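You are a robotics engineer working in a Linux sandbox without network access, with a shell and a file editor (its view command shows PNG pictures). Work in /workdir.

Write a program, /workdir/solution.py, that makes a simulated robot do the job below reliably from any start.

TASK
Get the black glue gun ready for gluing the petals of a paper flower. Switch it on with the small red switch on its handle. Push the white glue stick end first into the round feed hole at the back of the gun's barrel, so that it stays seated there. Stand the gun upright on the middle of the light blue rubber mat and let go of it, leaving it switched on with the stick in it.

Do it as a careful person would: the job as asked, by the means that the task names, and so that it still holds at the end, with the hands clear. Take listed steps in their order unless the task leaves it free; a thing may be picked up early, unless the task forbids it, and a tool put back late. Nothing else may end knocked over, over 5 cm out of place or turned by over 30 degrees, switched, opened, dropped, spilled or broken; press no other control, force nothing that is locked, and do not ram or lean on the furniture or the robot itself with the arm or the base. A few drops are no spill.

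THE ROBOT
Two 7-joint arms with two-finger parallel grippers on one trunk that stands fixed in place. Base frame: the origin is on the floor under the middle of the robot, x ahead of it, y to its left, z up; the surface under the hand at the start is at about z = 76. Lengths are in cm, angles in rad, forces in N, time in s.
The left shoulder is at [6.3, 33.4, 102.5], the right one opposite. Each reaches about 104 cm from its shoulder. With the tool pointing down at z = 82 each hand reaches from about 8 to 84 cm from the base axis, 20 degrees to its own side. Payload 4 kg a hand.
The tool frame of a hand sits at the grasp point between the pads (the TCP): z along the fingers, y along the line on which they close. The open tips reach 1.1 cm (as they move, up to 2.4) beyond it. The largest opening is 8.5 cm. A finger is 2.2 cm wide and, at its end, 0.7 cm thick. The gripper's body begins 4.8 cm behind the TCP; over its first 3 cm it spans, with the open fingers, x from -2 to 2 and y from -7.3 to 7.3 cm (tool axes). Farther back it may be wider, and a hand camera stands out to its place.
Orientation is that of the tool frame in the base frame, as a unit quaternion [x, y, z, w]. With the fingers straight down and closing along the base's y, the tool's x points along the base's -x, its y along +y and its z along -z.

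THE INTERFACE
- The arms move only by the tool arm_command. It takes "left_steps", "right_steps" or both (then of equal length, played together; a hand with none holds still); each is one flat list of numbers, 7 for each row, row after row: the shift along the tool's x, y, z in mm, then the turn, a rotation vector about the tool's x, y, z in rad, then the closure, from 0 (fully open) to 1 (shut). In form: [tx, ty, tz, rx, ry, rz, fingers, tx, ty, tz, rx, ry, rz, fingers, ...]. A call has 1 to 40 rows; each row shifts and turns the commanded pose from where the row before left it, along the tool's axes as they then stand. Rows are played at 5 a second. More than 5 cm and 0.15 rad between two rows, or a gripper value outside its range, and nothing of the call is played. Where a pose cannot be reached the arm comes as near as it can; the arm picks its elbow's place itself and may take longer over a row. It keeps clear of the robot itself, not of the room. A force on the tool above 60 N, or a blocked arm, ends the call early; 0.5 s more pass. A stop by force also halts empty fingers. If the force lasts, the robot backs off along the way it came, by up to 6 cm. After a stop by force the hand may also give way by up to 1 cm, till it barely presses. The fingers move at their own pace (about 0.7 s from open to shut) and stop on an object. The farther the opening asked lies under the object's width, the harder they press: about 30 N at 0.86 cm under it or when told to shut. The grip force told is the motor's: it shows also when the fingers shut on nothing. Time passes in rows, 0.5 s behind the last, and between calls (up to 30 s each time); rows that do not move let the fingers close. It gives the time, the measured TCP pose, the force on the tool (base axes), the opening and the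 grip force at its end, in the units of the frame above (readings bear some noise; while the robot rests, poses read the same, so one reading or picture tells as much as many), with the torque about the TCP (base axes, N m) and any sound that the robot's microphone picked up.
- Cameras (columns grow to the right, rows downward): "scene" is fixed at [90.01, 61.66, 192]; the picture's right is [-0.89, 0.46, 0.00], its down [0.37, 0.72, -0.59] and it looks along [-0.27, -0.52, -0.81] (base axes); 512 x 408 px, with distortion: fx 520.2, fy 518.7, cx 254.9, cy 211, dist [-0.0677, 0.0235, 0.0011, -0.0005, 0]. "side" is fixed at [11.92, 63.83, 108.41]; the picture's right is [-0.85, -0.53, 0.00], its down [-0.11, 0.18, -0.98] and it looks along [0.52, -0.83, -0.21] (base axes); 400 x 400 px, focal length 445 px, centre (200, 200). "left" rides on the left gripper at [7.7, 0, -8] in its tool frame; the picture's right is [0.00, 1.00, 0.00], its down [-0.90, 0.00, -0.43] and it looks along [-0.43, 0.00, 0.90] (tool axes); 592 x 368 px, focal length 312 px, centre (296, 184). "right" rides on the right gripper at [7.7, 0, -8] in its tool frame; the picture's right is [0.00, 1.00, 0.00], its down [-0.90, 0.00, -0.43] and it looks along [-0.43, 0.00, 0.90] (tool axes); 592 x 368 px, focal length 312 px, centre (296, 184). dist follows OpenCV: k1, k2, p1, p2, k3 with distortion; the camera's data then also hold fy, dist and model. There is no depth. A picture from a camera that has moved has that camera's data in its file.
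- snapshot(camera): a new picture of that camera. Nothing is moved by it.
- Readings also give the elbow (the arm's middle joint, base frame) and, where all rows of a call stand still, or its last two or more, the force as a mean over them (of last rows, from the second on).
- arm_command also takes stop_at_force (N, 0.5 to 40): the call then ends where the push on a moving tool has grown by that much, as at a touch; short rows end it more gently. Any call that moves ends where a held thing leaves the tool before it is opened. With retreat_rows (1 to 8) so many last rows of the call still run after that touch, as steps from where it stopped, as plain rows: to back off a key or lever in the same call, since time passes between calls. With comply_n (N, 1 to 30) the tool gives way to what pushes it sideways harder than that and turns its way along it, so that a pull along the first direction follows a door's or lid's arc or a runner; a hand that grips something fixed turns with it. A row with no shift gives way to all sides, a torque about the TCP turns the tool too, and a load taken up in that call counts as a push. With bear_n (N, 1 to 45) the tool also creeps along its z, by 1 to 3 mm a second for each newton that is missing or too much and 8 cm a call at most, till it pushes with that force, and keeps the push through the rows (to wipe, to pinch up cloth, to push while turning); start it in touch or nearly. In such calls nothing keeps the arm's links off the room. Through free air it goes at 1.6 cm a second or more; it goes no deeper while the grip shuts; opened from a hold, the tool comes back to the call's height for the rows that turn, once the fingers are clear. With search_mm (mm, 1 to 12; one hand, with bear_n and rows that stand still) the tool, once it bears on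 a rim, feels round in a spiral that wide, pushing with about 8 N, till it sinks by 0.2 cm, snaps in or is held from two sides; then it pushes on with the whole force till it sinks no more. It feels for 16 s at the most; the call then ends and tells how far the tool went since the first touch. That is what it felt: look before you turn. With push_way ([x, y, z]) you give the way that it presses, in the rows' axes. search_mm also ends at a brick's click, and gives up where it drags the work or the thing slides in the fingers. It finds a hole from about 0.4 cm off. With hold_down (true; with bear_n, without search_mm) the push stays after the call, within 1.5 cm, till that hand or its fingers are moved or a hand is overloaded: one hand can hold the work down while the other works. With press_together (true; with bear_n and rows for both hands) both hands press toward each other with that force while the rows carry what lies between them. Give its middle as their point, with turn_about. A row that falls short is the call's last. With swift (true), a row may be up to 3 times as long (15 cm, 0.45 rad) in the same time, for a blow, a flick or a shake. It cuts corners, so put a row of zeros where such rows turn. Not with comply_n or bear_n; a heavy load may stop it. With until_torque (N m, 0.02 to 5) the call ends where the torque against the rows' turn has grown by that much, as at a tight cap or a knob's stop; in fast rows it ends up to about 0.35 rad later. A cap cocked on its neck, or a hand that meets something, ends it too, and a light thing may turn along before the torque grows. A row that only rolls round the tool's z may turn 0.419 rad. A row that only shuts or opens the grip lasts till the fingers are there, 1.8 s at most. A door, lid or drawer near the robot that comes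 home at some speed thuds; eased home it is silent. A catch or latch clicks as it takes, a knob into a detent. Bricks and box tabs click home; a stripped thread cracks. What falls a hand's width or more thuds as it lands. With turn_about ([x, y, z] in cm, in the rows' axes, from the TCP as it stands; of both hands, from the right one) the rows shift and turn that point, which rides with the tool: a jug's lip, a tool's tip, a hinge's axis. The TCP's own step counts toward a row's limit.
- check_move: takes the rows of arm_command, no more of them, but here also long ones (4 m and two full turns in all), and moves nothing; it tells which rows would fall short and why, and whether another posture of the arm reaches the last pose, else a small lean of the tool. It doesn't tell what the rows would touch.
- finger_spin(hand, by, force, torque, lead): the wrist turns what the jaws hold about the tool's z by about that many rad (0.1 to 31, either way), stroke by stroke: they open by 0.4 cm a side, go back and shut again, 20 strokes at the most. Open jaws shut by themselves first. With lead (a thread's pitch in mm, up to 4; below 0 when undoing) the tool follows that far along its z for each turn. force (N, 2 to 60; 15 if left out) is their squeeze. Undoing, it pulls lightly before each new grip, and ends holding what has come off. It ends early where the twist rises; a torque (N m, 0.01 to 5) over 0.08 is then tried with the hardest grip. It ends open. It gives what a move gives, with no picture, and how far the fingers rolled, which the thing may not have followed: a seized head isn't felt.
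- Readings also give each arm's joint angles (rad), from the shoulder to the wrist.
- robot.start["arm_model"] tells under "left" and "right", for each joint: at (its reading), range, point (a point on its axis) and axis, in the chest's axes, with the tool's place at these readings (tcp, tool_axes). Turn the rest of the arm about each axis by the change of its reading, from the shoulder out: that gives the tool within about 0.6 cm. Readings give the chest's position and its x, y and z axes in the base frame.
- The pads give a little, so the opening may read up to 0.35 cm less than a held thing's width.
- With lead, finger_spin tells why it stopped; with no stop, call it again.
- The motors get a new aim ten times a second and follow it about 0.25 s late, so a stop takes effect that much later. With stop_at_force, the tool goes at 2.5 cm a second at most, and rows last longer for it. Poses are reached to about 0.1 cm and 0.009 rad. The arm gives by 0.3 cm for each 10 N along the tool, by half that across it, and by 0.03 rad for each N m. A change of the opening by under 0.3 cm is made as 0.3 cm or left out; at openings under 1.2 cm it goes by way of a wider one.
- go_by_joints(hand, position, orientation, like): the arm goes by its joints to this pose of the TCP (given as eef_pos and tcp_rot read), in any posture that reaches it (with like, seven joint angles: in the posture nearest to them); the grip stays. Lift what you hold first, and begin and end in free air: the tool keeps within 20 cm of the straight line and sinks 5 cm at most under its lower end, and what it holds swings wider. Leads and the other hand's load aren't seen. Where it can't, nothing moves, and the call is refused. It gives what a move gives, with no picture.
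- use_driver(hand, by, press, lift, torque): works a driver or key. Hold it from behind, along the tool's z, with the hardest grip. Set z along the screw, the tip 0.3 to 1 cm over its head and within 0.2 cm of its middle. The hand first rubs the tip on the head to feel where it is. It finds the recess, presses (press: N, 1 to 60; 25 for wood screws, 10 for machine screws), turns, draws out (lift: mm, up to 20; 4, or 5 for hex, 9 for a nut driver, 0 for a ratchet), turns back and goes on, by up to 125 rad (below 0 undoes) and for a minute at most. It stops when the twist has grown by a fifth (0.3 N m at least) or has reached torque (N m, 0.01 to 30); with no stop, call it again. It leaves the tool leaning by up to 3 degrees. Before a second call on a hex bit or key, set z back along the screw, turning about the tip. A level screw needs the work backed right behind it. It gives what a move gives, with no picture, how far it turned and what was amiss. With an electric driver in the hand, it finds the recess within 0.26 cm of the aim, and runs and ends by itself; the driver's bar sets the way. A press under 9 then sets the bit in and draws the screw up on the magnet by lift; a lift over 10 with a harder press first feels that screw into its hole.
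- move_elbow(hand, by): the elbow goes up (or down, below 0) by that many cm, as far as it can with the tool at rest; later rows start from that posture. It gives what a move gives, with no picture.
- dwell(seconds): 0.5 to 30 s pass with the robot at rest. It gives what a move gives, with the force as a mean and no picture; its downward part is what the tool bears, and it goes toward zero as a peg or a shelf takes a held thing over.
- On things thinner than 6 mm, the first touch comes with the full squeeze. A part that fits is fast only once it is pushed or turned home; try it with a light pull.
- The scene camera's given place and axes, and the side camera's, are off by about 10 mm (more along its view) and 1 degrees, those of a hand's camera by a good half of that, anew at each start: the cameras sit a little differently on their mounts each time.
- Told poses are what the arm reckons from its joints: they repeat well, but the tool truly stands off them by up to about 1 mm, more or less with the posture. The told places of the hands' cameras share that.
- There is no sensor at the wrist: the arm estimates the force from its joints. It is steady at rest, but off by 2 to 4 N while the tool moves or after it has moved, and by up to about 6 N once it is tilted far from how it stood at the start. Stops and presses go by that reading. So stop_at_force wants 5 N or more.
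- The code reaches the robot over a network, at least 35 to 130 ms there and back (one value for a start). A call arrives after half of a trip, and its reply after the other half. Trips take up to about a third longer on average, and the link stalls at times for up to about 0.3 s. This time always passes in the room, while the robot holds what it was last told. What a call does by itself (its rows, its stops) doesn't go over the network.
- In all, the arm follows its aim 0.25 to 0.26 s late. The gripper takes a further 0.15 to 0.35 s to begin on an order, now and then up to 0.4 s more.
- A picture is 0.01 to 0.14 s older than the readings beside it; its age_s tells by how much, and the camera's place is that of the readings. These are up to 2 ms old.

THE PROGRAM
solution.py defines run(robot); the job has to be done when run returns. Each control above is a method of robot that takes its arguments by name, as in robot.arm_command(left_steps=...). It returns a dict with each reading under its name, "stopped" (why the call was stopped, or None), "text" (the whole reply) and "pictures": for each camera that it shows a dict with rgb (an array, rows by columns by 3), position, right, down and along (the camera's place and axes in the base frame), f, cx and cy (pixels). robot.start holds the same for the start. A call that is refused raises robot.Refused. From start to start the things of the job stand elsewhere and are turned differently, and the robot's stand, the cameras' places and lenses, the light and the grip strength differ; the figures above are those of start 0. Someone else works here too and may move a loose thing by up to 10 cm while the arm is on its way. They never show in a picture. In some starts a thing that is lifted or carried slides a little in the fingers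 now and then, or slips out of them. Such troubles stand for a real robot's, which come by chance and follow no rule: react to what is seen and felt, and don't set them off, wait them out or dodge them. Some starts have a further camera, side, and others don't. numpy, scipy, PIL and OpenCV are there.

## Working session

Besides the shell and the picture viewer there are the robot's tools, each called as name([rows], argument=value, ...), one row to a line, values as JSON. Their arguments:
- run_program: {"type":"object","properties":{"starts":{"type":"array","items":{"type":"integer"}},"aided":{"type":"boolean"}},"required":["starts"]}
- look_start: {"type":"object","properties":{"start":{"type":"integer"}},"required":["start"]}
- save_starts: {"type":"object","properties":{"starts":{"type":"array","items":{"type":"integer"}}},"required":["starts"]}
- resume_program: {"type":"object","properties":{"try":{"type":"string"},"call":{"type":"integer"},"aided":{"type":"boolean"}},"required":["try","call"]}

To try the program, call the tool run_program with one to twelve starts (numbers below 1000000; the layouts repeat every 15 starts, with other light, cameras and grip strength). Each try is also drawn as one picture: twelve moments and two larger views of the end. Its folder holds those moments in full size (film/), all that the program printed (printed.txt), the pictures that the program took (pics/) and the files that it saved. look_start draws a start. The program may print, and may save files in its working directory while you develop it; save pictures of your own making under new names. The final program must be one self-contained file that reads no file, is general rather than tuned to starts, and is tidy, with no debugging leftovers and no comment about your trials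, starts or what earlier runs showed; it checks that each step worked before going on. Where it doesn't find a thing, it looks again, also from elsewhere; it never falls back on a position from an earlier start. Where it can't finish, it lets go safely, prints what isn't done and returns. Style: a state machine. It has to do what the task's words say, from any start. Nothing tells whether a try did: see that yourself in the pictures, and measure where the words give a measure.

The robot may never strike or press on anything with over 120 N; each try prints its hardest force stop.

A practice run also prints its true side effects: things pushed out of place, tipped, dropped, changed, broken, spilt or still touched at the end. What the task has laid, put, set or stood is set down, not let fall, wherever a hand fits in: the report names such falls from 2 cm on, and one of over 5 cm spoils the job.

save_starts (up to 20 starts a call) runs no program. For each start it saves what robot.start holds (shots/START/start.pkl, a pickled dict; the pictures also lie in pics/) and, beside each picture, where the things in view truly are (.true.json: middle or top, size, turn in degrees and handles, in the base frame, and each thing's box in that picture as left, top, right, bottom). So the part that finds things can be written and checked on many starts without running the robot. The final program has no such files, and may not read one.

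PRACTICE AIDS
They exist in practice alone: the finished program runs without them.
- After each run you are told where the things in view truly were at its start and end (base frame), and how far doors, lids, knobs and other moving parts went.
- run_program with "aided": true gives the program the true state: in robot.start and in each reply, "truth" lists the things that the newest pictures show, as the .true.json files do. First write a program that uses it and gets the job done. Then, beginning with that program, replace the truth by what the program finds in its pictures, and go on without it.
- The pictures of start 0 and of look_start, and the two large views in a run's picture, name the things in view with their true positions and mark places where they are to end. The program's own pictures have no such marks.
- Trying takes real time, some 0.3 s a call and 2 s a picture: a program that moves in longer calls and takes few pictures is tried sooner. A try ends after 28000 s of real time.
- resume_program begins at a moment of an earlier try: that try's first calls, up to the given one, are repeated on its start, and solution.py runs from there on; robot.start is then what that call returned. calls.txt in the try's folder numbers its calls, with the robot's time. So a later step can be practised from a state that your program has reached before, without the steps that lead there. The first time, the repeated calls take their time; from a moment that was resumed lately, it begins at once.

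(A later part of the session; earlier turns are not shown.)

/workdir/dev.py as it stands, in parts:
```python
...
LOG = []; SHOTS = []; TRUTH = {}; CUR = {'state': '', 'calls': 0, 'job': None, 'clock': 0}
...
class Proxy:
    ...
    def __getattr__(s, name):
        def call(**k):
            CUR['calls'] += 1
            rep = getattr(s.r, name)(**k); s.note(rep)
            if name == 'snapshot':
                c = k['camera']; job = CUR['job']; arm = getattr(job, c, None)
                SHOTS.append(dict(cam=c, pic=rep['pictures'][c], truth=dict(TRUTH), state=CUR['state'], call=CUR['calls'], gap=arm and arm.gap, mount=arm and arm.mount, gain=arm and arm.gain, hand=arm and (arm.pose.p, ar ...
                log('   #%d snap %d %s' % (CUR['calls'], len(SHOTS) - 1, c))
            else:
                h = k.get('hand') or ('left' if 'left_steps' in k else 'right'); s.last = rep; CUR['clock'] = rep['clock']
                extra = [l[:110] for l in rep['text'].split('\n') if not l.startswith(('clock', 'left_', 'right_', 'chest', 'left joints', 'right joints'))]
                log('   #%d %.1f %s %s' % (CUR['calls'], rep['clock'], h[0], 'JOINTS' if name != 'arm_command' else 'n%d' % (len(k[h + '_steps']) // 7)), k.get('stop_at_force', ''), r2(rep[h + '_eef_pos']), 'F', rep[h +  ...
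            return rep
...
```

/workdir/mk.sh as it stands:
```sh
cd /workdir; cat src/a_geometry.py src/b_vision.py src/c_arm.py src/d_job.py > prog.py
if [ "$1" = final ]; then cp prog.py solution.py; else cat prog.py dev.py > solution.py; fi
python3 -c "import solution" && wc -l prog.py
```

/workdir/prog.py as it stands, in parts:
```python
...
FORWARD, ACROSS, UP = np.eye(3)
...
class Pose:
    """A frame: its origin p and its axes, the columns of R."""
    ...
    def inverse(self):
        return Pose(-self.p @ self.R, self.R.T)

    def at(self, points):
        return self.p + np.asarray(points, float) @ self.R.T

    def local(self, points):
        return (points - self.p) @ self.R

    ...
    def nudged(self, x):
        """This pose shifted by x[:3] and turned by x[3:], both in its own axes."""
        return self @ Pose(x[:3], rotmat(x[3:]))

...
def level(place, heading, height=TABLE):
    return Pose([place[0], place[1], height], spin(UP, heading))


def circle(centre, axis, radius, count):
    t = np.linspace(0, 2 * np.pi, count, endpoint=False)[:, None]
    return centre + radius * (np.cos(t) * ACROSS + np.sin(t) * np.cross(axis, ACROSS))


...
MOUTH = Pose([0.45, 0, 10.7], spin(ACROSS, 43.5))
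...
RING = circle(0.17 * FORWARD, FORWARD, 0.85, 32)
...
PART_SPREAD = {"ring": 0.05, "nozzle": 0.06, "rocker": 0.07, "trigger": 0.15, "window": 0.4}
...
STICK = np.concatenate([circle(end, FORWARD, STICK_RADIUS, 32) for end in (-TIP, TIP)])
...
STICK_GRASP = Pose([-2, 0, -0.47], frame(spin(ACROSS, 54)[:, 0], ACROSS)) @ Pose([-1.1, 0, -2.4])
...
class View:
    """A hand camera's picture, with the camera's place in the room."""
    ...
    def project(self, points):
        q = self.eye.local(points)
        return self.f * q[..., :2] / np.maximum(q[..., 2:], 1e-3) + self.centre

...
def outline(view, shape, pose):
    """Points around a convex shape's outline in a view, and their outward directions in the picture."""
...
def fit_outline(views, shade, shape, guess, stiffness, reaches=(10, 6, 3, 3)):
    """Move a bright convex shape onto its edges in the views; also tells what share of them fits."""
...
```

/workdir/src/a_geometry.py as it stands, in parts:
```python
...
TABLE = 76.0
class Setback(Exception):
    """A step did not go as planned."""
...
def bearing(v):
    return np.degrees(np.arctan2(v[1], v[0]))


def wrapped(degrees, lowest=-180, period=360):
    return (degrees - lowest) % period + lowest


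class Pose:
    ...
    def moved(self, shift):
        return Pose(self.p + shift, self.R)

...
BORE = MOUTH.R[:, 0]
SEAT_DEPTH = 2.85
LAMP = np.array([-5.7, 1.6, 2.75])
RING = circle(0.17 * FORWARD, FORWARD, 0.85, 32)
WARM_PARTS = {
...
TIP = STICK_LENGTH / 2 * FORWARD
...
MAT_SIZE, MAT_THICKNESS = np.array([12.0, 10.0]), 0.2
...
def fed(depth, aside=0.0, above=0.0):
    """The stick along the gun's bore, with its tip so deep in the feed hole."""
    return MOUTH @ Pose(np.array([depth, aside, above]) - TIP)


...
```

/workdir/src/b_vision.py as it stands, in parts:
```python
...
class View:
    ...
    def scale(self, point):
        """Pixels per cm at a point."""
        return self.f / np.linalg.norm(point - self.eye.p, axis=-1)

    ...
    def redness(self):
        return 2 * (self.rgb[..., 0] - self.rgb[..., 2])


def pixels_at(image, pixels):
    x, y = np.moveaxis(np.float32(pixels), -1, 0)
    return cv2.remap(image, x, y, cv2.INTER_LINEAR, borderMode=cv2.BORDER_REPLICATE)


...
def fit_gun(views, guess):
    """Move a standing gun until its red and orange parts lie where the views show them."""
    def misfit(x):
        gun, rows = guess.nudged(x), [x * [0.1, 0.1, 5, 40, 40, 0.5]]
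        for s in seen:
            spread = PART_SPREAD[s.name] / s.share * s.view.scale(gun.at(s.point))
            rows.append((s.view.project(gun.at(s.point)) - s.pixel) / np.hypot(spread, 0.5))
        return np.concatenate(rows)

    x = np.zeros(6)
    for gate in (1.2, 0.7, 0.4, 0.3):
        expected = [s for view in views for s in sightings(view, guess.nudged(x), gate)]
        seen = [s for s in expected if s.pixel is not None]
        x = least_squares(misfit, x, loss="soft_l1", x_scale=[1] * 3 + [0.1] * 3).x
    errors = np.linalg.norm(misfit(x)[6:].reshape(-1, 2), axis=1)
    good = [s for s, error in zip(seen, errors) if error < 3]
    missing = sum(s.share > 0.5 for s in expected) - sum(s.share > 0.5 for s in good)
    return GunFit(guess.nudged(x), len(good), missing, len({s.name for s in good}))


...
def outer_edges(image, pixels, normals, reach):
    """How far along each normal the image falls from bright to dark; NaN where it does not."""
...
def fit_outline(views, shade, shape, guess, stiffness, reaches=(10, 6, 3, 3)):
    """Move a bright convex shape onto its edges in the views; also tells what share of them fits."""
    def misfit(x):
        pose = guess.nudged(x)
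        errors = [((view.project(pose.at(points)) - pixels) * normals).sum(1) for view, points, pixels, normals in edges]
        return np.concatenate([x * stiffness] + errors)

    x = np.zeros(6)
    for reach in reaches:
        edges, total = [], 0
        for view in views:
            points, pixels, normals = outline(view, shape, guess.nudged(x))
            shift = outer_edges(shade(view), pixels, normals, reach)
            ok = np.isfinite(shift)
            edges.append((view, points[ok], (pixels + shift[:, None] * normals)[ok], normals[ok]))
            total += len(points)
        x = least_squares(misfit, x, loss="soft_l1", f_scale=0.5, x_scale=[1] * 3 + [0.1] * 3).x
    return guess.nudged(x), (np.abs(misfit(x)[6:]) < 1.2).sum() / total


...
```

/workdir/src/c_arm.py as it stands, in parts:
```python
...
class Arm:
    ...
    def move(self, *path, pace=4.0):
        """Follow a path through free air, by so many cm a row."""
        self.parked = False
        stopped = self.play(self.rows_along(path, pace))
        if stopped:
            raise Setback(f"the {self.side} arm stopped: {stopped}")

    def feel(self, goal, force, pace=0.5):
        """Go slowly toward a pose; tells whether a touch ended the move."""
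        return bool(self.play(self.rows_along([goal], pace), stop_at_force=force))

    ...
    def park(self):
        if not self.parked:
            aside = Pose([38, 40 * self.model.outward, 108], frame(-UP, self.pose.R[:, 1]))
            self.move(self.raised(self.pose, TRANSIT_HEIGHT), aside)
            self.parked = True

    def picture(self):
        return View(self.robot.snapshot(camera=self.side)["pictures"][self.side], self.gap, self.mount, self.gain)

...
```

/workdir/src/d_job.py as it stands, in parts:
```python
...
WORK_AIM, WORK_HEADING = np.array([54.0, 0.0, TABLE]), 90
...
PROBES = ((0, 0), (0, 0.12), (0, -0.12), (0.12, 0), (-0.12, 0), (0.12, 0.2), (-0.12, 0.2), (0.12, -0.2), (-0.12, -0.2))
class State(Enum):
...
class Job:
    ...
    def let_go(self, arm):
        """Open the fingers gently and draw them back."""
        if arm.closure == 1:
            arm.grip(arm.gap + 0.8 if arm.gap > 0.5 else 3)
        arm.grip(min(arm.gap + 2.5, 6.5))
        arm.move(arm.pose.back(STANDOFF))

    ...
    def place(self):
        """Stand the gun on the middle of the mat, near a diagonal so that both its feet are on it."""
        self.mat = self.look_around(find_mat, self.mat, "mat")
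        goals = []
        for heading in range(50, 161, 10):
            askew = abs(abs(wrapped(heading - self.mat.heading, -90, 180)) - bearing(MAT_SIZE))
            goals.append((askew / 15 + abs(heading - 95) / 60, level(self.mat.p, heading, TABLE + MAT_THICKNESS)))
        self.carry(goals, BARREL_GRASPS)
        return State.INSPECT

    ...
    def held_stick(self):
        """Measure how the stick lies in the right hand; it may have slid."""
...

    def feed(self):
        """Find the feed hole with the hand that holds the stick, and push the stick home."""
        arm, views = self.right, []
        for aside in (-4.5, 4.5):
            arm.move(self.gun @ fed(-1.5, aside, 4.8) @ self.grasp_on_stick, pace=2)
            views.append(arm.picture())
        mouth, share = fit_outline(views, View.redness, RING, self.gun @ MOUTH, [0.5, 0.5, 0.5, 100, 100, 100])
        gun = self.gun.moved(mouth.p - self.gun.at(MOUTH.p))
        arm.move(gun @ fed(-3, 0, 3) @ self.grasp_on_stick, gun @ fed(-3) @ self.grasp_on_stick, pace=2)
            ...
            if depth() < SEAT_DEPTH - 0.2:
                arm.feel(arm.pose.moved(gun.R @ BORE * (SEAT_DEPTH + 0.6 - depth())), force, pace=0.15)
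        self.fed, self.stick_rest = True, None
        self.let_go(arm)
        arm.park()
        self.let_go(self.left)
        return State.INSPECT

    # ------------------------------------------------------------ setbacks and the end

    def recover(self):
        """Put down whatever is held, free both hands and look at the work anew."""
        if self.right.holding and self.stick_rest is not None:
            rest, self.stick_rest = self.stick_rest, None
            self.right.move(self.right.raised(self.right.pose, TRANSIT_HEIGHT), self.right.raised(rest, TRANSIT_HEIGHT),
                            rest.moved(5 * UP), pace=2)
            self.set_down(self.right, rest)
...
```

```bash
cd /workdir; cut -c1-190 runs/014_start0/log.txt | grep -v "snap" | awk '/== switch/{p=1} p||!/^   #/' | cut -c1-170
```

```text
== survey call 0 t 0
  . calibrate [-0.14 -0.45 0.39][-0.81 0.02 -0.46][1.12 1.16 1.28]
  . calibrate [0.02 0.06 -0.92][0.20 -0.13 -0.43][1.28 1.20 1.27]
  . find_stick [60.05 -8.10 90.00]
  . find_mat [56.25 19.75 154.00]
 = cpu 12.5 gun None err None tilt 1 stand 0.7 on False loaded False stick [60.05 -8.10 90.00] mat [56.25 19.75 154.00]
== search call 32 t 51
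  . fit_gun [81.10 -15.80 76.09] 27 found 11 missing 0 kinds 5 [-0.03 -0.09 0.09] [-0.01 0.12 0.67]
  . fit_gun [81.10 -15.80 76.09] 27 found 11 missing 0 kinds 5 [-0.03 -0.09 0.09] [-0.01 0.12 0.67]
  . fit_gun [82.69 26.39 76.21] -107 found 3 missing 0 kinds 1 [20.12 37.39 0.20] [-4.71 -2.03 -133.33]
  . fit_gun [89.87 14.40 76.20] 168 found 2 missing 1 kinds 1 [21.32 23.01 0.19] [4.50 -1.72 142.25]
  . fit_gun [89.54 22.34 76.07] -153 found 1 missing 2 kinds 1 [24.32 30.49 0.07] [-1.08 -0.02 -178.66]
 = cpu 1.0 gun ('[81.11 -15.79]', 27) err [-0.03 -0.09 0.00] [0.00 0.00 0.67] tilt 1 stand 0.7 on False loaded False stick [60.05 -8.10 90.00] mat [56.25 19.75 154.00]
== inspect call 40 t 68
  . fit_gun [81.07 -15.75 76.06] 27 found 8 missing 0 kinds 4 [-0.01 -0.09 0.06] [0.57 0.42 1.43]
  . fit_gun [81.07 -15.75 76.06] 27 found 8 missing 0 kinds 4 [-0.01 -0.08 0.06] [0.57 0.42 1.44]
  . fit_gun [81.07 -15.75 76.06] 27 found 8 missing 0 kinds 4 [-0.01 -0.09 0.06] [0.56 0.43 1.42]
 = cpu 1.1 gun ('[81.13 -15.78]', 27) err [-0.01 -0.09 0.00] [0.00 0.00 1.43] tilt 1 stand 0.7 on False loaded False stick [60.05 -8.10 90.00] mat [56.25 19.75 154.00]
== stage call 48 t 87
  . gun_is_at (np.True_, [('ring', 0.1), ('rocker', 0.34)])
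 = cpu 0.5 gun ('[52.00 -4.00]', 90) err [-0.00 0.10 -0.00] [0.00 0.00 1.00] tilt 1 stand 0.7 on False loaded False stick [60.05 -8.10 90.00] mat [56.25 19.75 154.00]
== inspect call 60 t 120
  . fit_gun [52.18 -4.13 76.09] 89 found 14 missing 0 kinds 5 [-0.10 -0.08 0.09] [-0.03 0.33 0.01]
  . fit_gun [52.18 -4.13 76.09] 89 found 14 missing 0 kinds 5 [-0.10 -0.08 0.09] [-0.03 0.33 0.01]
  . fit_gun [52.18 -4.13 76.08] 89 found 14 missing 0 kinds 5 [-0.10 -0.08 0.08] [-0.00 0.35 -0.01]
 = cpu 0.9 gun ('[52.18 -4.10]', 89) err [-0.10 -0.08 -0.00] [0.00 0.00 0.01] tilt 1 stand 2.0 on False loaded False stick [60.05 -8.10 90.00] mat [56.25 19.75 154.00]
== switch call 66 t 128
   #67 129.8 r n1  [47.58 -12.28 97.19] F [0.3, -0.1, 0.6] gap 5.04 
   #68 134.0 r n18  [51.93 -14.95 88.66] F [1.3, 1.3, 0.4] gap 5.04 
  . gun_is_at (np.True_, [('rocker', 0.3)])
   #70 138.6 r n20 10 [52.03 -9.99 79.96] F [0.0, 0.1, 0.9] gap 5.04 
   #71 139.9 r n1  [52.07 -10.03 79.97] F [0.8, 1.3, 2.2] gap 3.12  heard: click
   #72 141.5 r n1  [52.07 -10.03 79.97] F [0.9, 1.4, 2.2] gap 5.68 
   #73 142.6 r n3  [51.91 -14.97 88.68] F [0.5, 1.3, 1.0] gap 5.68 
 = cpu 0.1 gun ('[52.18 -4.10]', 89) err [-0.10 0.12 0.00] [0.00 0.00 1.01] tilt 1 stand 2.0 on False loaded False stick [60.05 -8.10 90.00] mat [56.25 19.75 154.00]
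== inspect call 73 t 143
   #74 146.6 r n17  [45.08 1.23 97.45] F [-1.8, -0.7, 0.3] gap 5.68 
   #76 148.4 r n6  [43.81 -6.06 97.68] F [0.2, 0.5, 1.2] gap 5.68 
   #78 150.2 r n6  [47.66 -12.39 97.06] F [-0.5, -0.6, 2.8] gap 5.68 
  . fit_gun [52.35 -4.13 76.10] 89 found 13 missing 0 kinds 5 [-0.13 -0.04 0.10] [-0.19 -0.08 0.88]
  . fit_gun [52.35 -4.13 76.10] 89 found 13 missing 0 kinds 5 [-0.13 -0.04 0.10] [-0.19 -0.08 0.88]
  . fit_gun [51.88 2.05 76.78] -95 found 8 missing 1 kinds 3 [6.61 0.64 0.75] [10.31 0.57 176.54]
  . lamp_glow 255.0
 = cpu 0.9 gun ('[52.33 -4.13]', 89) err [-0.13 -0.04 0.00] [0.00 0.00 0.88] tilt 1 stand 2.0 on True loaded False stick [60.05 -8.10 90.00] mat [56.25 19.75 154.00]
== pick call 79 t 150
   #80 152.2 r n1  [47.69 -12.37 97.05] F [-0.3, 0.3, 2.6] gap 8.51 
   #81 154.2 r n7  [58.71 -9.88 94.02] F [-1.9, 1.1, 1.5] gap 8.51 
  . find_stick [60.10 -8.05 90.00]
  . fit_outline whiteness share 1.00 shift [-0.04 0.01 0.00] turn [0.00 -0.03 0.09] at [60.09 -8.09 76.55]
   #83 155.9 r n1  [58.71 -9.90 94.02] F [-1.6, 0.9, 1.3] gap 4.05 
   #84 157.5 r n4  [54.97 -11.20 107.00] F [0.1, 0.7, 0.5] gap 4.05 
   #85 170.0 r JOINTS  [60.06 -15.36 107.03] F [1.5, 1.6, 1.5] gap 4.05 
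   #86 172.2 r n8  [60.04 -15.33 85.12] F [-1.7, -0.1, 0.9] gap 4.05 
  . fit_outline whiteness share 0.97 shift [0.06 -0.05 -0.00] turn [-0.00 0.45 0.01] at [60.14 -8.03 76.55]
   #88 176.0 r n16 10 [60.05 -10.67 79.15] F [0.2, 1.5, 2.3] gap 4.05 
   #89 177.2 r n3 10 [60.10 -10.57 78.77] F [0.2, 1.3, 1.8] gap 4.05 
   #90 178.5 r n1  [60.08 -10.57 78.68] F [0.8, 0.0, 2.7] gap 1.08 
   #91 182.8 r n19  [52.35 -12.90 98.45] F [-0.8, 0.1, 0.6] gap 1.08 
  . fit_outline whiteness share 1.00 shift [0.09 -0.06 0.04] turn [-0.00 0.30 0.45] at [52.41 -12.45 95.14]
 = cpu 0.6 gun ('[52.33 -4.13]', 89) err [-0.13 -0.04 0.00] [0.00 0.00 0.88] tilt 1 stand 2.0 on True loaded False stick [60.09 -8.09 90.09] mat [56.25 19.75 154.00]
== hold call 92 t 183
   #93 184.9 l n1  [37.90 39.94 107.97] F [-0.6, -0.6, -1.3] gap 6.52 
   #94 185.7 l n1  [37.90 39.93 107.97] F [-0.6, -0.6, -1.2] gap 6.52 
   #95 197.2 l JOINTS  [52.57 8.52 106.97] F [-1.6, -0.4, -0.1] gap 6.52 
   #96 199.1 l n6  [52.57 8.59 89.71] F [-2.3, 1.3, 0.0] gap 6.52 
  . gun_is_at (np.True_, [('nozzle', 0.19)])
   #98 203.9 l n21 10 [52.49 2.05 82.04] F [-0.9, 1.5, -0.4] gap 6.52 
   #99 205.4 l n1  [52.50 2.08 82.05] F [-1.1, 1.6, -0.7] gap 3.08 
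 = cpu 0.1 gun ('[52.33 -4.13]', 89) err [-0.13 -0.04 0.00] [0.00 0.00 0.88] tilt 1 stand 1.9 on True loaded False stick [60.09 -8.09 90.09] mat [56.25 19.75 154.00]
== feed call 99 t 205
   #100 207.0 r n5  [56.58 -5.59 97.85] F [-0.7, 0.5, 0.5] gap 1.08 
   #102 208.6 r n5  [47.74 -5.52 98.01] F [-1.5, -0.8, -2.3] gap 1.08 
  . fit_outline redness share 0.84 shift [0.35 -0.10 0.05] turn [0.00 -3.45 -0.02] at [52.45 -3.39 86.50]
   #104 210.2 r n5  [52.36 -9.69 95.39] F [-1.7, 0.3, 1.0] gap 1.08 
  . fit_outline whiteness share 0.98 shift [-0.01 -0.00 -0.01] turn [-0.00 0.11 0.08] at [52.46 -9.24 92.09]
   #106 211.9 r n5  [52.18 -8.24 93.85] F [-1.5, -0.3, 0.7] gap 1.08 
   #107 212.7 r n1  [52.33 -7.97 93.76] F [-1.8, -0.1, 0.9] gap 1.08 
   #108 213.4 r n1  [52.23 -7.83 93.57] F [-1.0, -0.1, 1.0] gap 1.08 
   #109 217.6 r n18 5 [52.25 -6.56 92.40] F [0.0, 1.2, -0.4] gap 1.08 
   #110 220.6 r n15 7 [52.33 -5.55 91.43] F [-1.0, -1.3, 1.8] gap 1.08 STOP stopped in row 12 (right hand): the forc stopped in row 12 (right hand): the force on the tool
   #111 222.3 r n6 12 [52.45 -5.33 91.37] F [-3.4, -7.1, 11.3] gap 1.12 
   #112 224.3 r n1  [52.47 -5.41 91.41] F [-1.1, 0.2, 1.1] gap 1.96 
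   #113 225.7 r n1  [52.47 -5.40 91.42] F [-1.2, 0.2, 1.4] gap 4.48 
   #114 227.0 r n3  [52.30 -3.76 100.78] F [-1.8, 0.4, 1.0] gap 4.48 
   #115 229.9 r n11  [38.02 -39.97 108.05] F [-0.6, -0.2, -0.1] gap 4.48 
   #116 231.1 l n1  [52.53 2.15 82.08] F [-0.8, -0.3, -1.3] gap 3.91 
   #117 232.4 l n1  [52.53 2.15 82.08] F [-0.8, -0.3, -1.3] gap 6.4 
   #118 233.6 l n3  [52.64 8.55 89.74] F [-0.8, 0.0, -0.7] gap 6.4 
 = cpu 0.2 gun ('[52.33 -4.13]', 89) err [-0.23 -0.04 0.00] [0.00 0.00 0.88] tilt 1 stand 7.0 on True loaded False stick [60.09 -8.09 90.09] mat [56.25 19.75 154.00]
== inspect call 118 t 234
   #119 237.1 l n15  [48.39 6.95 99.14] F [-0.5, 0.8, -0.1] gap 6.4 
   #121 238.3 l n2  [48.44 6.92 106.98] F [-1.0, -0.6, -1.3] gap 6.4 
   #122 254.1 l JOINTS  [42.64 0.20 107.02] F [-1.8, -2.3, -0.1] gap 6.4 
   #123 255.5 l n4  [42.69 0.24 99.82] F [-0.2, -1.2, -1.1] gap 6.4 
   #125 257.3 l n6  [42.64 -8.38 99.90] F [-2.8, -0.7, 0.0] gap 6.4 
  . fit_gun [52.38 -3.98 76.01] 88 found 14 missing 0 kinds 5 [-0.01 -0.03 0.01] [-0.64 0.81 0.38]
  . fit_gun [52.38 -3.98 76.01] 88 found 14 missing 0 kinds 5 [-0.01 -0.03 0.01] [-0.64 0.81 0.38]
  . fit_gun [50.55 2.73 76.52] -80 found 5 missing 3 kinds 3 [6.26 2.54 0.48] [4.18 -9.91 -168.11]
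  . fit_outline whiteness share 0.78 shift [-0.17 -0.06 0.02] turn [-0.01 -1.79 2.62] at [52.27 -5.28 88.04]
 = cpu 1.4 gun ('[52.33 -3.91]', 88) err [-0.01 -0.03 0.00] [0.00 0.00 0.38] tilt 1 stand 7.0 on True loaded True stick [60.09 -8.09 90.09] mat [56.25 19.75 154.00]
== place call 126 t 257
   #127 259.6 l n2  [42.69 -8.35 107.00] F [-1.8, -2.1, -2.3] gap 6.4 
   #128 265.5 l JOINTS  [40.31 30.67 106.96] F [0.0, 0.0, 0.2] gap 6.4 
   #129 266.6 l n3  [40.20 30.65 105.94] F [-1.3, -0.8, 0.2] gap 6.4 
   #131 268.2 l n5  [37.15 19.77 106.08] F [-0.6, -1.1, 0.8] gap 6.4 
   #133 269.1 l n1  [37.18 19.76 107.01] F [-2.2, -1.5, 0.6] gap 6.4 
   #134 273.4 l JOINTS  [40.21 8.84 106.99] F [-1.3, -1.0, 1.0] gap 6.4 
   #135 274.6 l n3  [40.28 8.82 105.90] F [-2.3, -0.2, 1.0] gap 6.4 
  . find_mat [56.25 19.75 154.00]
   #137 276.0 l n1  [40.28 8.83 105.91] F [-2.3, -0.1, 1.0] gap 6.4 
   #138 276.8 l n1  [40.27 8.86 107.03] F [-2.6, -1.3, -0.4] gap 6.4 
   #139 287.5 l JOINTS  [52.66 8.80 106.99] F [-2.6, 0.5, -0.2] gap 6.4 
   #140 289.2 l n6  [52.72 8.63 89.80] F [-0.5, 0.4, -0.7] gap 6.4 
  . gun_is_at (np.True_, [('nozzle', 0.25)])
   #142 293.8 l n20 10 [52.48 2.47 81.96] F [-0.4, -0.2, -0.4] gap 6.4 
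   #143 295.2 l n1  [52.48 2.49 81.96] F [-0.3, -0.1, -0.2] gap 3.08 
   #144 300.7 l n25  [54.07 25.52 86.13] F [-2.9, -1.4, -2.5] gap 3.08 
   #145 302.5 l n8 5 [54.13 25.50 84.26] F [-2.9, -2.0, 1.1] gap 3.08 STOP stopped in row 6 (left hand): the force  stopped in row 6 (left hand): the force on the tool ch
   #146 303.5 l n4 6 [54.14 25.50 84.24] F [-3.7, -0.8, 1.4] gap 3.08 STOP stopped in row 2 (left hand): the force  stopped in row 2 (left hand): the force on the tool ch
   #147 304.6 l n1  [54.13 25.50 84.24] F [-3.5, -1.1, 0.7] gap 3.91 
   #148 306.0 l n1  [54.13 25.50 84.24] F [-3.6, -1.1, 0.7] gap 6.4 
   #149 307.3 l n3  [51.89 31.62 91.90] F [-0.7, 0.1, -2.0] gap 6.4 
 = cpu 0.9 gun ('[56.25 19.75]', 110) err [0.35 0.24 0.00] [0.00 0.00 0.00] tilt 3 stand 13.1 on True loaded True stick [60.09 -8.09 90.09] mat [56.25 19.75 154.00]
== inspect call 149 t 307
   #150 310.2 l n12  [47.64 26.17 99.77] F [-1.9, -0.8, -0.9] gap 6.4 
   #152 311.4 l n2  [47.60 26.23 106.99] F [-2.2, -1.3, -0.1] gap 6.4 
   #153 327.1 l JOINTS  [45.94 17.71 107.03] F [0.3, -0.5, -0.7] gap 6.4 
   #154 328.4 l n4  [45.88 17.83 99.87] F [-2.1, -1.9, -0.6] gap 6.4 
   #156 330.2 l n6  [50.32 10.17 99.48] F [-1.4, -1.7, -0.4] gap 6.4 
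  . fit_gun [56.43 19.39 76.06] 110 found 14 missing 0 kinds 5 [0.00 0.03 0.06] [2.00 0.53 -0.02]
  . fit_gun [56.43 19.39 76.06] 110 found 14 missing 0 kinds 5 [0.00 0.02 0.06] [2.00 0.53 -0.02]
  . fit_gun [56.43 19.39 76.06] 110 found 14 missing 0 kinds 5 [0.00 0.03 0.06] [1.98 0.52 -0.01]
  . fit_outline whiteness share 0.74 shift [-0.14 0.12 0.17] turn [0.03 -2.49 3.26] at [57.14 18.32 88.18]
  . find_mat [56.08 19.50 154.00]
 = cpu 1.6 gun ('[56.58 19.50]', 110) err [0.00 0.03 0.00] [0.00 0.00 -0.01] tilt 3 stand 13.1 on True loaded True stick [60.09 -8.09 90.09] mat [56.08 19.50 154.00]
== recover call 157 t 330
 = cpu 0.0 gun ('[56.58 19.50]', 110) err [0.00 0.03 0.00] [0.00 0.00 -0.01] tilt 3 stand 13.1 on True loaded True stick [60.09 -8.09 90.09] mat [56.08 19.50 154.00]
   #158 334.5 l n10  [37.97 39.98 108.02] F [-1.3, -1.3, -2.1] gap 6.4 
END t 334 {'SURVEY': 1, 'SEARCH': 1, 'INSPECT': 5, 'STAGE': 1, 'SWITCH': 1, 'PICK': 1, 'HOLD': 1, 'FEED': 1, 'PLACE': 1}
```

View /workdir/runs/014_start0/film.png

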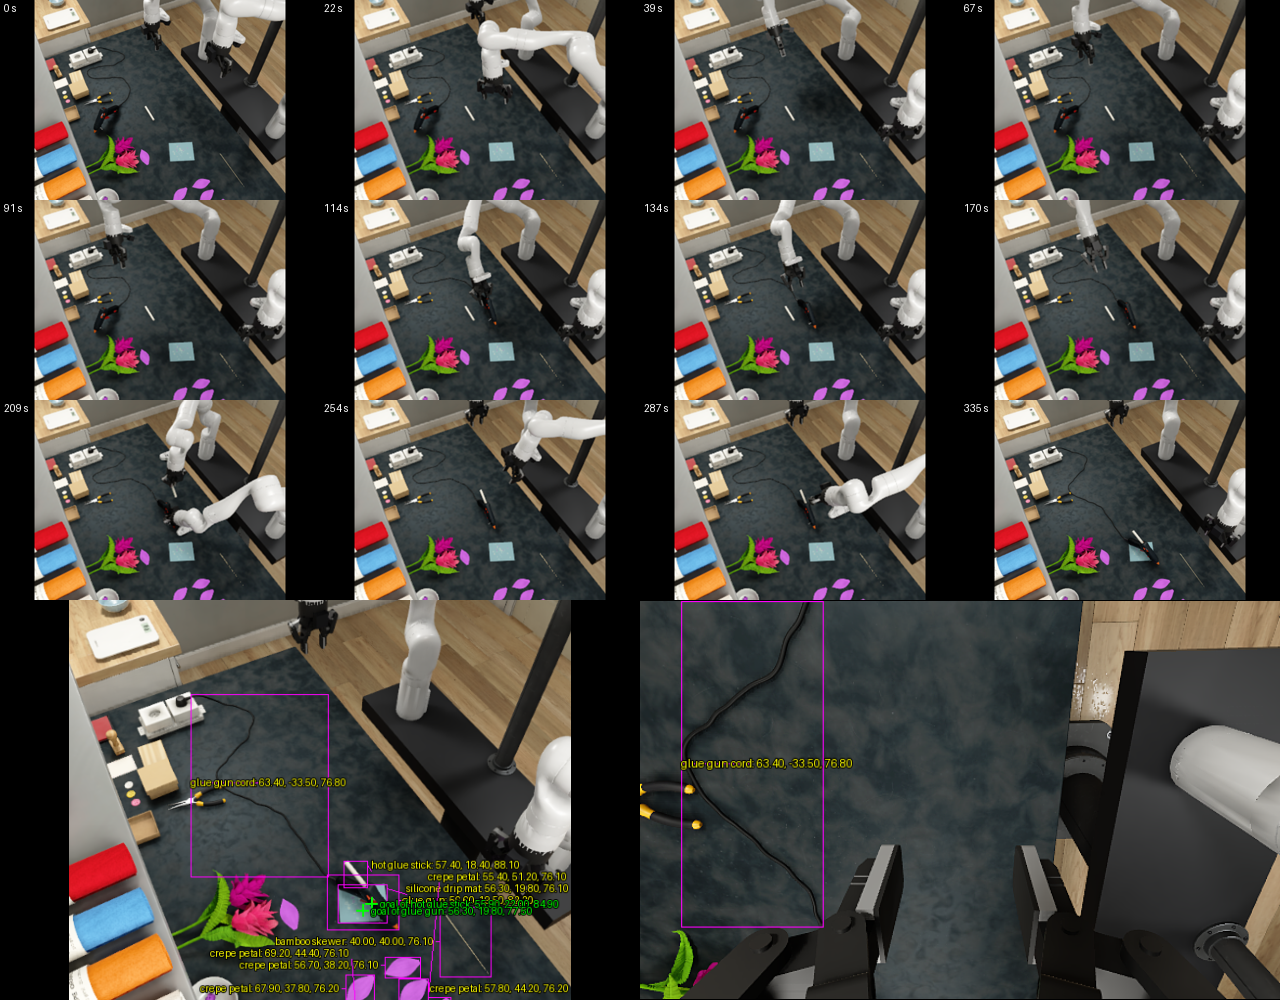

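```bash
cd /workdir; cat > d2.py <<'E'
import pickle,glob,re
from prog import *
def load(f):
    S=pickle.load(open(f+'/shots.pkl','rb'))
    for s in S:
        s['v']=View(s['pic'],s['gap'],s['mount'],s['gain']); s['H']=Pose(*s['hand']); s['G']=s['gun'] and Pose(*s['gun'])
        g=s['truth'].get('glue gun'); s['T']=g and level(g['centre'],g['yaw']+90)
    return S
def runs(pat):
    for f in sorted(glob.glob('runs/'+pat)): yield f[5:],load(f)
def g8(im,gamma=0.7): return (255*(np.clip(im,0,255)/255)**gamma).astype(np.uint8)
def zoom(v,uv,half,size,pts=()):
    k=size/(2*half); M=np.array([[k,0,size/2-k*uv[0]],[0,k,size/2-k*uv[1]]])
    im=g8(cv2.warpAffine(v.rgb,M,(size,size),flags=cv2.INTER_CUBIC))
    for P,c in pts:
        for p in P: cv2.circle(im,tuple((M@[*p,1]).round().astype(int)),1,c,-1)
    return im
def sheet(ims,cols,f='v/m.png'):
    ims=list(ims)
    while len(ims)%cols: ims.append(ims[0]*0)
    cv2.imwrite(f,np.vstack([np.hstack(ims[i:i+cols]) for i in range(0,len(ims),cols)])[...,::-1])
def r2(v): return '[' + ' '.join('%.2f' % x for x in np.ravel(v)) + ']'
E
cat > tmp1.py <<'E'
from d2 import *
ims=[]
for n,S in runs('014*'):
    F=[s for s in S if s['state']=='feed']; V=[s['v'] for s in F[:2]]
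    m,sh=fit_outline(V,View.redness,RING,F[0]['G']@MOUTH,[.5,.5,.5,1000,1000,1000])
    for v in V: ims.append(zoom(v,v.project(m.p),30,360,[(v.project(m.at(RING)),(0,255,255))]))
    v=F[2]['v']; st,sh=fit_outline([v],View.whiteness,STICK,F[2]['H']@STICK_GRASP.inverse(),[0.3, 3, 0.5, 100, 3, 30])
    ims.append(zoom(v,v.project(st.p),70,360,[(outline(v,STICK,st)[1],(0,255,255))]))
    ims.append(cv2.resize(g8(V[0].rgb)[:,112:480],(360,360)))
sheet(ims,4)
E
python3 tmp1.py; grep -A22 "== feed" runs/014_start2/log.txt | cut -c1-150
```

```text
== feed call 99 t 190
   #100 191.4 r n5  [58.26 -1.38 98.04] F [-1.7, 0.8, -1.6] gap 1.09 
   #101 snap 30 right
   #102 193.1 r n5  [49.33 -1.21 98.36] F [-1.1, 2.5, -1.0] gap 1.09 
   #103 snap 31 right
  . fit_outline redness share 0.73 shift [0.30 0.05 0.07] turn [0.00 -11.82 -0.01] at [53.70 0.85 86.54]
   #104 194.7 r n5  [53.75 -5.34 95.53] F [0.1, 1.4, 1.0] gap 1.09 
   #105 snap 32 right
  . fit_outline whiteness share 0.98 shift [-0.04 0.06 0.01] turn [-0.00 0.19 -0.08] at [53.59 -4.90 92.04]
   #106 196.2 r n4  [53.75 -3.99 94.17] F [-1.1, 0.7, -0.6] gap 1.09 
   #107 197.0 r n1  [53.74 -3.74 93.89] F [-2.0, 0.2, -0.3] gap 1.09 
   #108 197.8 r n1  [53.86 -3.57 93.83] F [-1.5, 1.9, -1.2] gap 1.09 
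   #109 201.9 r n18 5 [53.66 -2.28 92.60] F [-1.4, 0.9, 0.0] gap 1.09 
   #110 205.3 r n15 7 [53.76 -1.22 91.62] F [-0.8, -0.3, 0.2] gap 1.09 STOP stopped in row 14 (right hand): the forc stopped in row 14 (right hand): t
   #111 206.4 r n1  [53.66 -1.27 91.61] F [-0.9, 0.8, -0.8] gap 1.87 
   #112 207.6 r n1  [53.66 -1.28 91.60] F [-0.7, 0.9, -0.8] gap 4.35 
   #113 208.7 r n3  [53.67 0.02 101.59] F [0.0, 1.8, -0.7] gap 4.35 
   #114 212.4 r n12  [37.90 -39.81 108.08] F [-1.2, 0.7, -0.9] gap 4.35 
   #115 213.6 l n1  [53.87 6.45 82.08] F [-1.5, 0.9, -1.1] gap 3.91 
   #116 214.7 l n1  [53.87 6.45 82.08] F [-1.5, 0.9, -1.1] gap 6.39 
   #117 216.0 l n3  [54.05 12.95 89.71] F [-1.5, -0.9, -0.7] gap 6.39 
 = cpu 0.2 gun ('[53.74 0.13]', 89) err [-0.27 0.16 0.00] [0.00 0.00 -1.22] tilt 1 stand 2.5 on True loaded False stick [74.86 1.86 90.10] mat [71.50 
== inspect call 117 t 216
```

View /workdir/v/m.png

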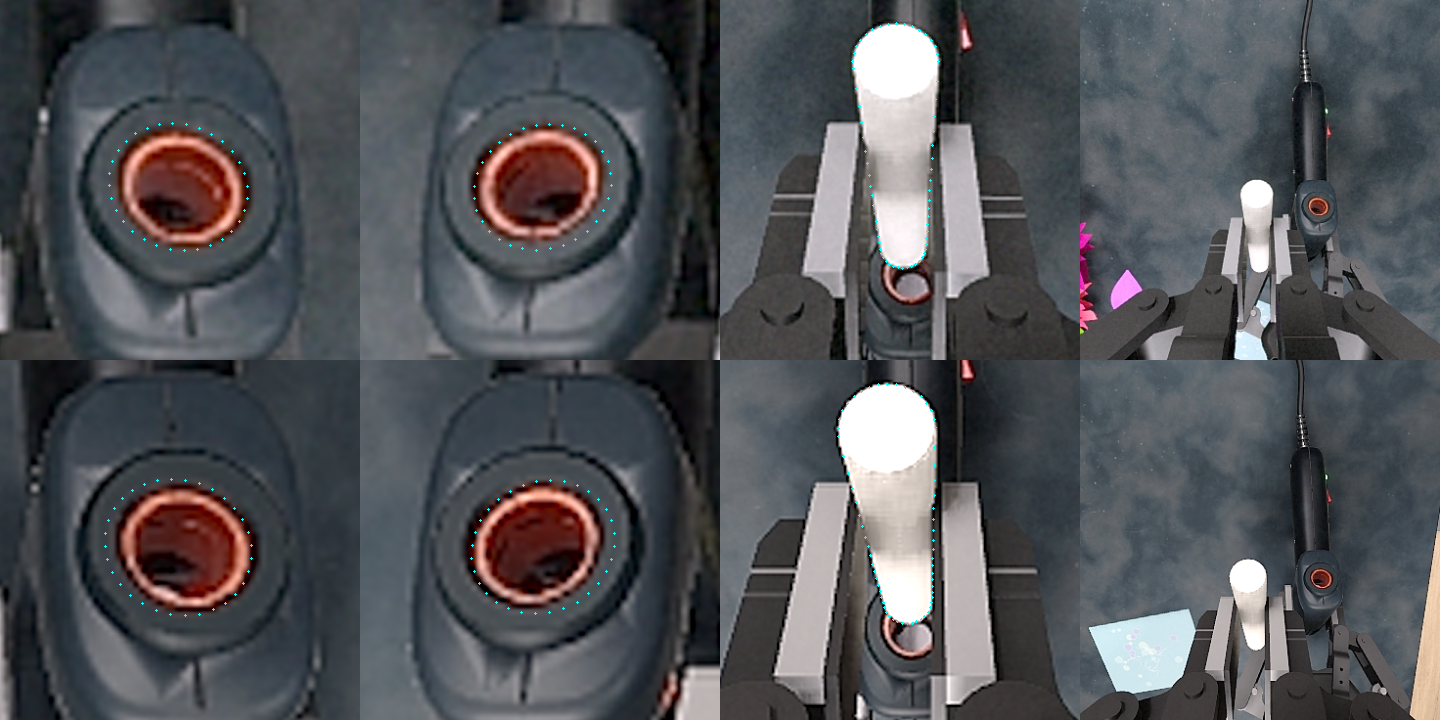

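```bash
cd /workdir; python3 - <<'E'
import re
p='src/b_vision.py'; s=open(p).read()
s=s.replace('''def pixels_at(image, pixels):''','''def softened(errors, scale):
    """Errors shrunk so that, in a sum of squares, those beyond the scale count only by their size."""
    return errors / (1 + (errors / scale) ** 2) ** 0.25


def pixels_at(image, pixels):''')
s=s.replace('''    def misfit(x):
        gun, rows = guess.nudged(x), [x * [0.1, 0.1, 5, 40, 40, 0.5]]
        for s in seen:
            spread = PART_SPREAD[s.name] / s.share * s.view.scale(gun.at(s.point))
            rows.append((s.view.project(gun.at(s.point)) - s.pixel) / np.hypot(spread, 0.5))
        return np.concatenate(rows)
''','''    def errors(x):
        gun = guess.nudged(x)
        return np.reshape([(s.view.project(gun.at(s.point)) - s.pixel)
                           / np.hypot(0.5, PART_SPREAD[s.name] / s.share * s.view.scale(gun.at(s.point)))
                           for s in seen], (-1, 2))
''')
s=s.replace('''        x = least_squares(misfit, x, loss="soft_l1", x_scale=[1] * 3 + [0.1] * 3).x
    errors = np.linalg.norm(misfit(x)[6:].reshape(-1, 2), axis=1)
    good = [s for s, error in zip(seen, errors) if error < 3]
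''','''        x = best_nudge(errors, x, [0.1, 0.1, 5, 40, 40, 0.5], 1.5)
    good = [s for s, error in zip(seen, errors(x)) if np.linalg.norm(error) < 3]
''')
s=s.replace('''    def misfit(x):
        pose = guess.nudged(x)
        errors = [((view.project(pose.at(points)) - pixels) * normals).sum(1) for view, points, pixels, normals in edges]
        return np.concatenate([x * stiffness] + errors)
''','''    def errors(x):
        return np.concatenate([((view.project(guess.nudged(x).at(points)) - pixels) * normals).sum(1)
                               for view, points, pixels, normals in edges])
''')
s=s.replace('''        x = least_squares(misfit, x, loss="soft_l1", f_scale=0.5, x_scale=[1] * 3 + [0.1] * 3).x
    return guess.nudged(x), (np.abs(misfit(x)[6:]) < 1.2).sum() / total
''','''        x = best_nudge(errors, x, stiffness, 0.7)
    return guess.nudged(x), (np.abs(errors(x)) < 1.2).sum() / total
''')
s=s.replace('''def softened(errors, scale):
    """Errors shrunk so that, in a sum of squares, those beyond the scale count only by their size."""
    return errors / (1 + (errors / scale) ** 2) ** 0.25
''','''def best_nudge(errors, x, stiffness, scale):
    """The shift and turn, held back by springs, with the least errors; those beyond the scale count less."""
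    def misfit(x):
        e = errors(x).ravel()
        return np.r_[x * stiffness, e / (1 + (e / scale) ** 2) ** 0.25]

    return least_squares(misfit, x, x_scale=[1] * 3 + [0.1] * 3).x
''')
open(p,'w').write(s)
E
sh mk.sh; cat > tmp1.py <<'E'
from d2 import *
import prog
for n,S in runs('014*'):
    F=[s for s in S if s['state']=='feed']; V=[s['v'] for s in F[:2]]; M=F[0]['G']@MOUTH
    seat=np.array(F[0]['truth']["glue gun's feed hole"]['top'])
    for r in (0.7,0.73,0.76,0.79):
        R=circle(0.17*FORWARD,FORWARD,r,32)
        m,sh=fit_outline(V,View.redness,R,M,[.5,.5,.5,100,100,100])
        e=[outer_edges(v.redness(),*outline(v,R,m)[1:],3) for v in V]
        print(n,r,r2(M.local(m.p)),sh,'mean edge',r2(np.nanmean(e,1)),'sd',r2(np.nanstd(e,1)),'seat',r2(m.local(seat)))
E
python3 tmp1.py
```

```text
1073 prog.py
014_start0 0.7 [-0.10 -0.09 0.27] 0.625 mean edge [0.94 0.89] sd [0.62 0.62] seat [3.07 0.08 -0.06]
014_start0 0.73 [0.04 -0.10 0.20] 0.953125 mean edge [0.62 0.57] sd [0.39 0.38] seat [2.92 0.09 0.00]
014_start0 0.76 [0.14 -0.10 0.16] 1.0 mean edge [0.28 0.23] sd [0.29 0.27] seat [2.82 0.09 0.04]
014_start0 0.79 [0.19 -0.10 0.14] 1.0 mean edge [-0.08 -0.12] sd [0.26 0.29] seat [2.78 0.09 0.05]
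014_start2 0.7 [-0.06 0.06 0.26] 0.96875 mean edge [0.52 0.51] sd [0.35 0.32] seat [2.98 -0.17 -0.10]
014_start2 0.73 [0.02 0.06 0.23] 1.0 mean edge [0.14 0.13] sd [0.27 0.27] seat [2.90 -0.17 -0.08]
014_start2 0.76 [0.07 0.06 0.21] 1.0 mean edge [-0.24 -0.25] sd [0.27 0.28] seat [2.85 -0.16 -0.07]
014_start2 0.79 [0.17 0.06 0.17] 0.96875 mean edge [-0.59 -0.58] sd [0.38 0.36] seat [2.75 -0.16 -0.03]
```

```bash
cd /workdir; python3 - <<'E'
p='src/b_vision.py'; s=open(p).read()
s=s.replace('''        return np.concatenate([((view.project(guess.nudged(x).at(points)) - pixels) * normals).sum(1)
                               for view, points, pixels, normals in edges])
''','''        e = np.concatenate([((view.project(guess.nudged(x).at(points)) - pixels) * normals).sum(1)
                            for view, points, pixels, normals in edges])
        blur = np.clip(e.clip(-1, 1).sum() / total, -0.4, 0.4)
        return e - blur
''')
open(p,'w').write(s)
p='src/a_geometry.py'; s=open(p).read()
s=s.replace("RING = circle(0.17 * FORWARD, FORWARD, 0.85, 32)","RING = circle(0.17 * FORWARD, FORWARD, 0.76, 32)")
open(p,'w').write(s)
p='src/d_job.py'; s=open(p).read()
a=s.index('    def feed(self):'); b=s.index('    # ------------------------------------------------------------ setbacks')
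s=s[:a]+'''    def feeding(self, depth, aside=0.0, above=0.0):
        """The right hand's pose that puts the stick's tip at this place by the feed hole."""
        return self.gun @ fed(depth, aside, above) @ self.grasp_on_stick

    def tip(self):
        """Depth, side and height of the held stick's tip in the feed hole."""
        return (self.gun @ MOUTH).local((self.right.pose @ self.grasp_on_stick.inverse()).at(TIP))

    def feed(self):
        """Find the feed hole with the hand that holds the stick, and push the stick home."""
        arm, views = self.right, []
        for aside in (-4.5, 4.5):
            arm.move(self.feeding(-1.5, aside, 4.8), pace=2)
            views.append(arm.picture())
        arm.move(self.feeding(-4, 0, 3), self.feeding(-4), pace=2)
        mouth, share = fit_outline(views, View.redness, RING, self.gun @ MOUTH, [0.5, 0.5, 0.5, 200, 200, 200])
        if share < 0.6:
            raise Setback("the feed hole is not in sight")
        self.gun = self.gun.moved(mouth.p - self.gun.at(MOUTH.p))
        for aside, above in PROBES:
            self.held_stick()
            for depth in (-2.2, -1.2, -0.5):
                arm.move(self.feeding(depth, aside, above), pace=0.3)
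            arm.feel(self.feeding(1.3, aside, above), 5, pace=0.1)
            if self.tip()[0] > 0.8:
                break
            arm.move(self.feeding(-3.5, aside, above), pace=1)
        else:
            raise Setback("the stick did not find the feed hole")
        for force in (6, 10):
            if self.tip()[0] < SEAT_DEPTH - 0.3:
                arm.feel(arm.pose.moved(self.gun.R @ BORE * (SEAT_DEPTH + 0.4 - self.tip()[0])), force, pace=0.1)
        self.fed, self.stick_rest = True, None
        self.let_go(arm)
        arm.park()
        self.let_go(self.left)
        return State.INSPECT

'''+s[b:]
s=s.replace('''        goals = []
        for heading in range(50, 161, 10):
            askew = abs(abs(wrapped(heading - self.mat.heading, -90, 180)) - bearing(MAT_SIZE))
            goals.append((askew / 15 + abs(heading - 95) / 60, level(self.mat.p, heading, TABLE + MAT_THICKNESS)))
''','''        goals = []
        for diagonal, askew in product((-1, 1), (0, -12, 12, -25, 25)):
            heading = wrapped(self.mat.heading + diagonal * bearing(MAT_SIZE) + askew, WORK_HEADING - 85, 180)
            price = abs(askew) / 12 + ((heading - WORK_HEADING) / 55) ** 2
            goals.append((price, level(self.mat.p, heading, TABLE + MAT_THICKNESS)))
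''')
open(p,'w').write(s)
p='dev.py'; s=open(p).read()
s=s.replace("""('STOP ' + rep['stopped'][:40]) if rep['stopped'] else '', *extra)""","""'STOP' if rep['stopped'] else '', *extra)
                job = CUR['job']
                if CUR['state'] == 'feed' and h == 'right' and job.right.closure == 1: job.right.reply = rep; LOG[-1] += ' TIP ' + r2(job.tip())""")
s=s.replace("l[:110]","l[:60]")
open(p,'w').write(s)
E
sh mk.sh; python3 tmp1.py
```

```text
1080 prog.py
014_start0 0.7 [0.04 -0.10 0.20] 0.96875 mean edge [1.02 0.96] sd [0.38 0.38] seat [2.92 0.09 0.00]
014_start0 0.73 [0.15 -0.10 0.16] 1.0 mean edge [0.68 0.62] sd [0.29 0.27] seat [2.82 0.09 0.04]
014_start0 0.76 [0.18 -0.10 0.14] 1.0 mean edge [0.30 0.25] sd [0.26 0.28] seat [2.79 0.09 0.05]
014_start0 0.79 [0.18 -0.10 0.14] 1.0 mean edge [-0.09 -0.13] sd [0.27 0.28] seat [2.79 0.09 0.05]
014_start2 0.7 [0.01 0.06 0.24] 1.0 mean edge [0.56 0.54] sd [0.27 0.27] seat [2.91 -0.16 -0.08]
014_start2 0.73 [0.03 0.06 0.23] 1.0 mean edge [0.16 0.14] sd [0.26 0.27] seat [2.89 -0.17 -0.07]
014_start2 0.76 [0.03 0.06 0.23] 1.0 mean edge [-0.27 -0.27] sd [0.27 0.27] seat [2.89 -0.17 -0.07]
014_start2 0.79 [0.07 0.06 0.21] 1.0 mean edge [-0.66 -0.66] sd [0.27 0.29] seat [2.85 -0.16 -0.06]
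```

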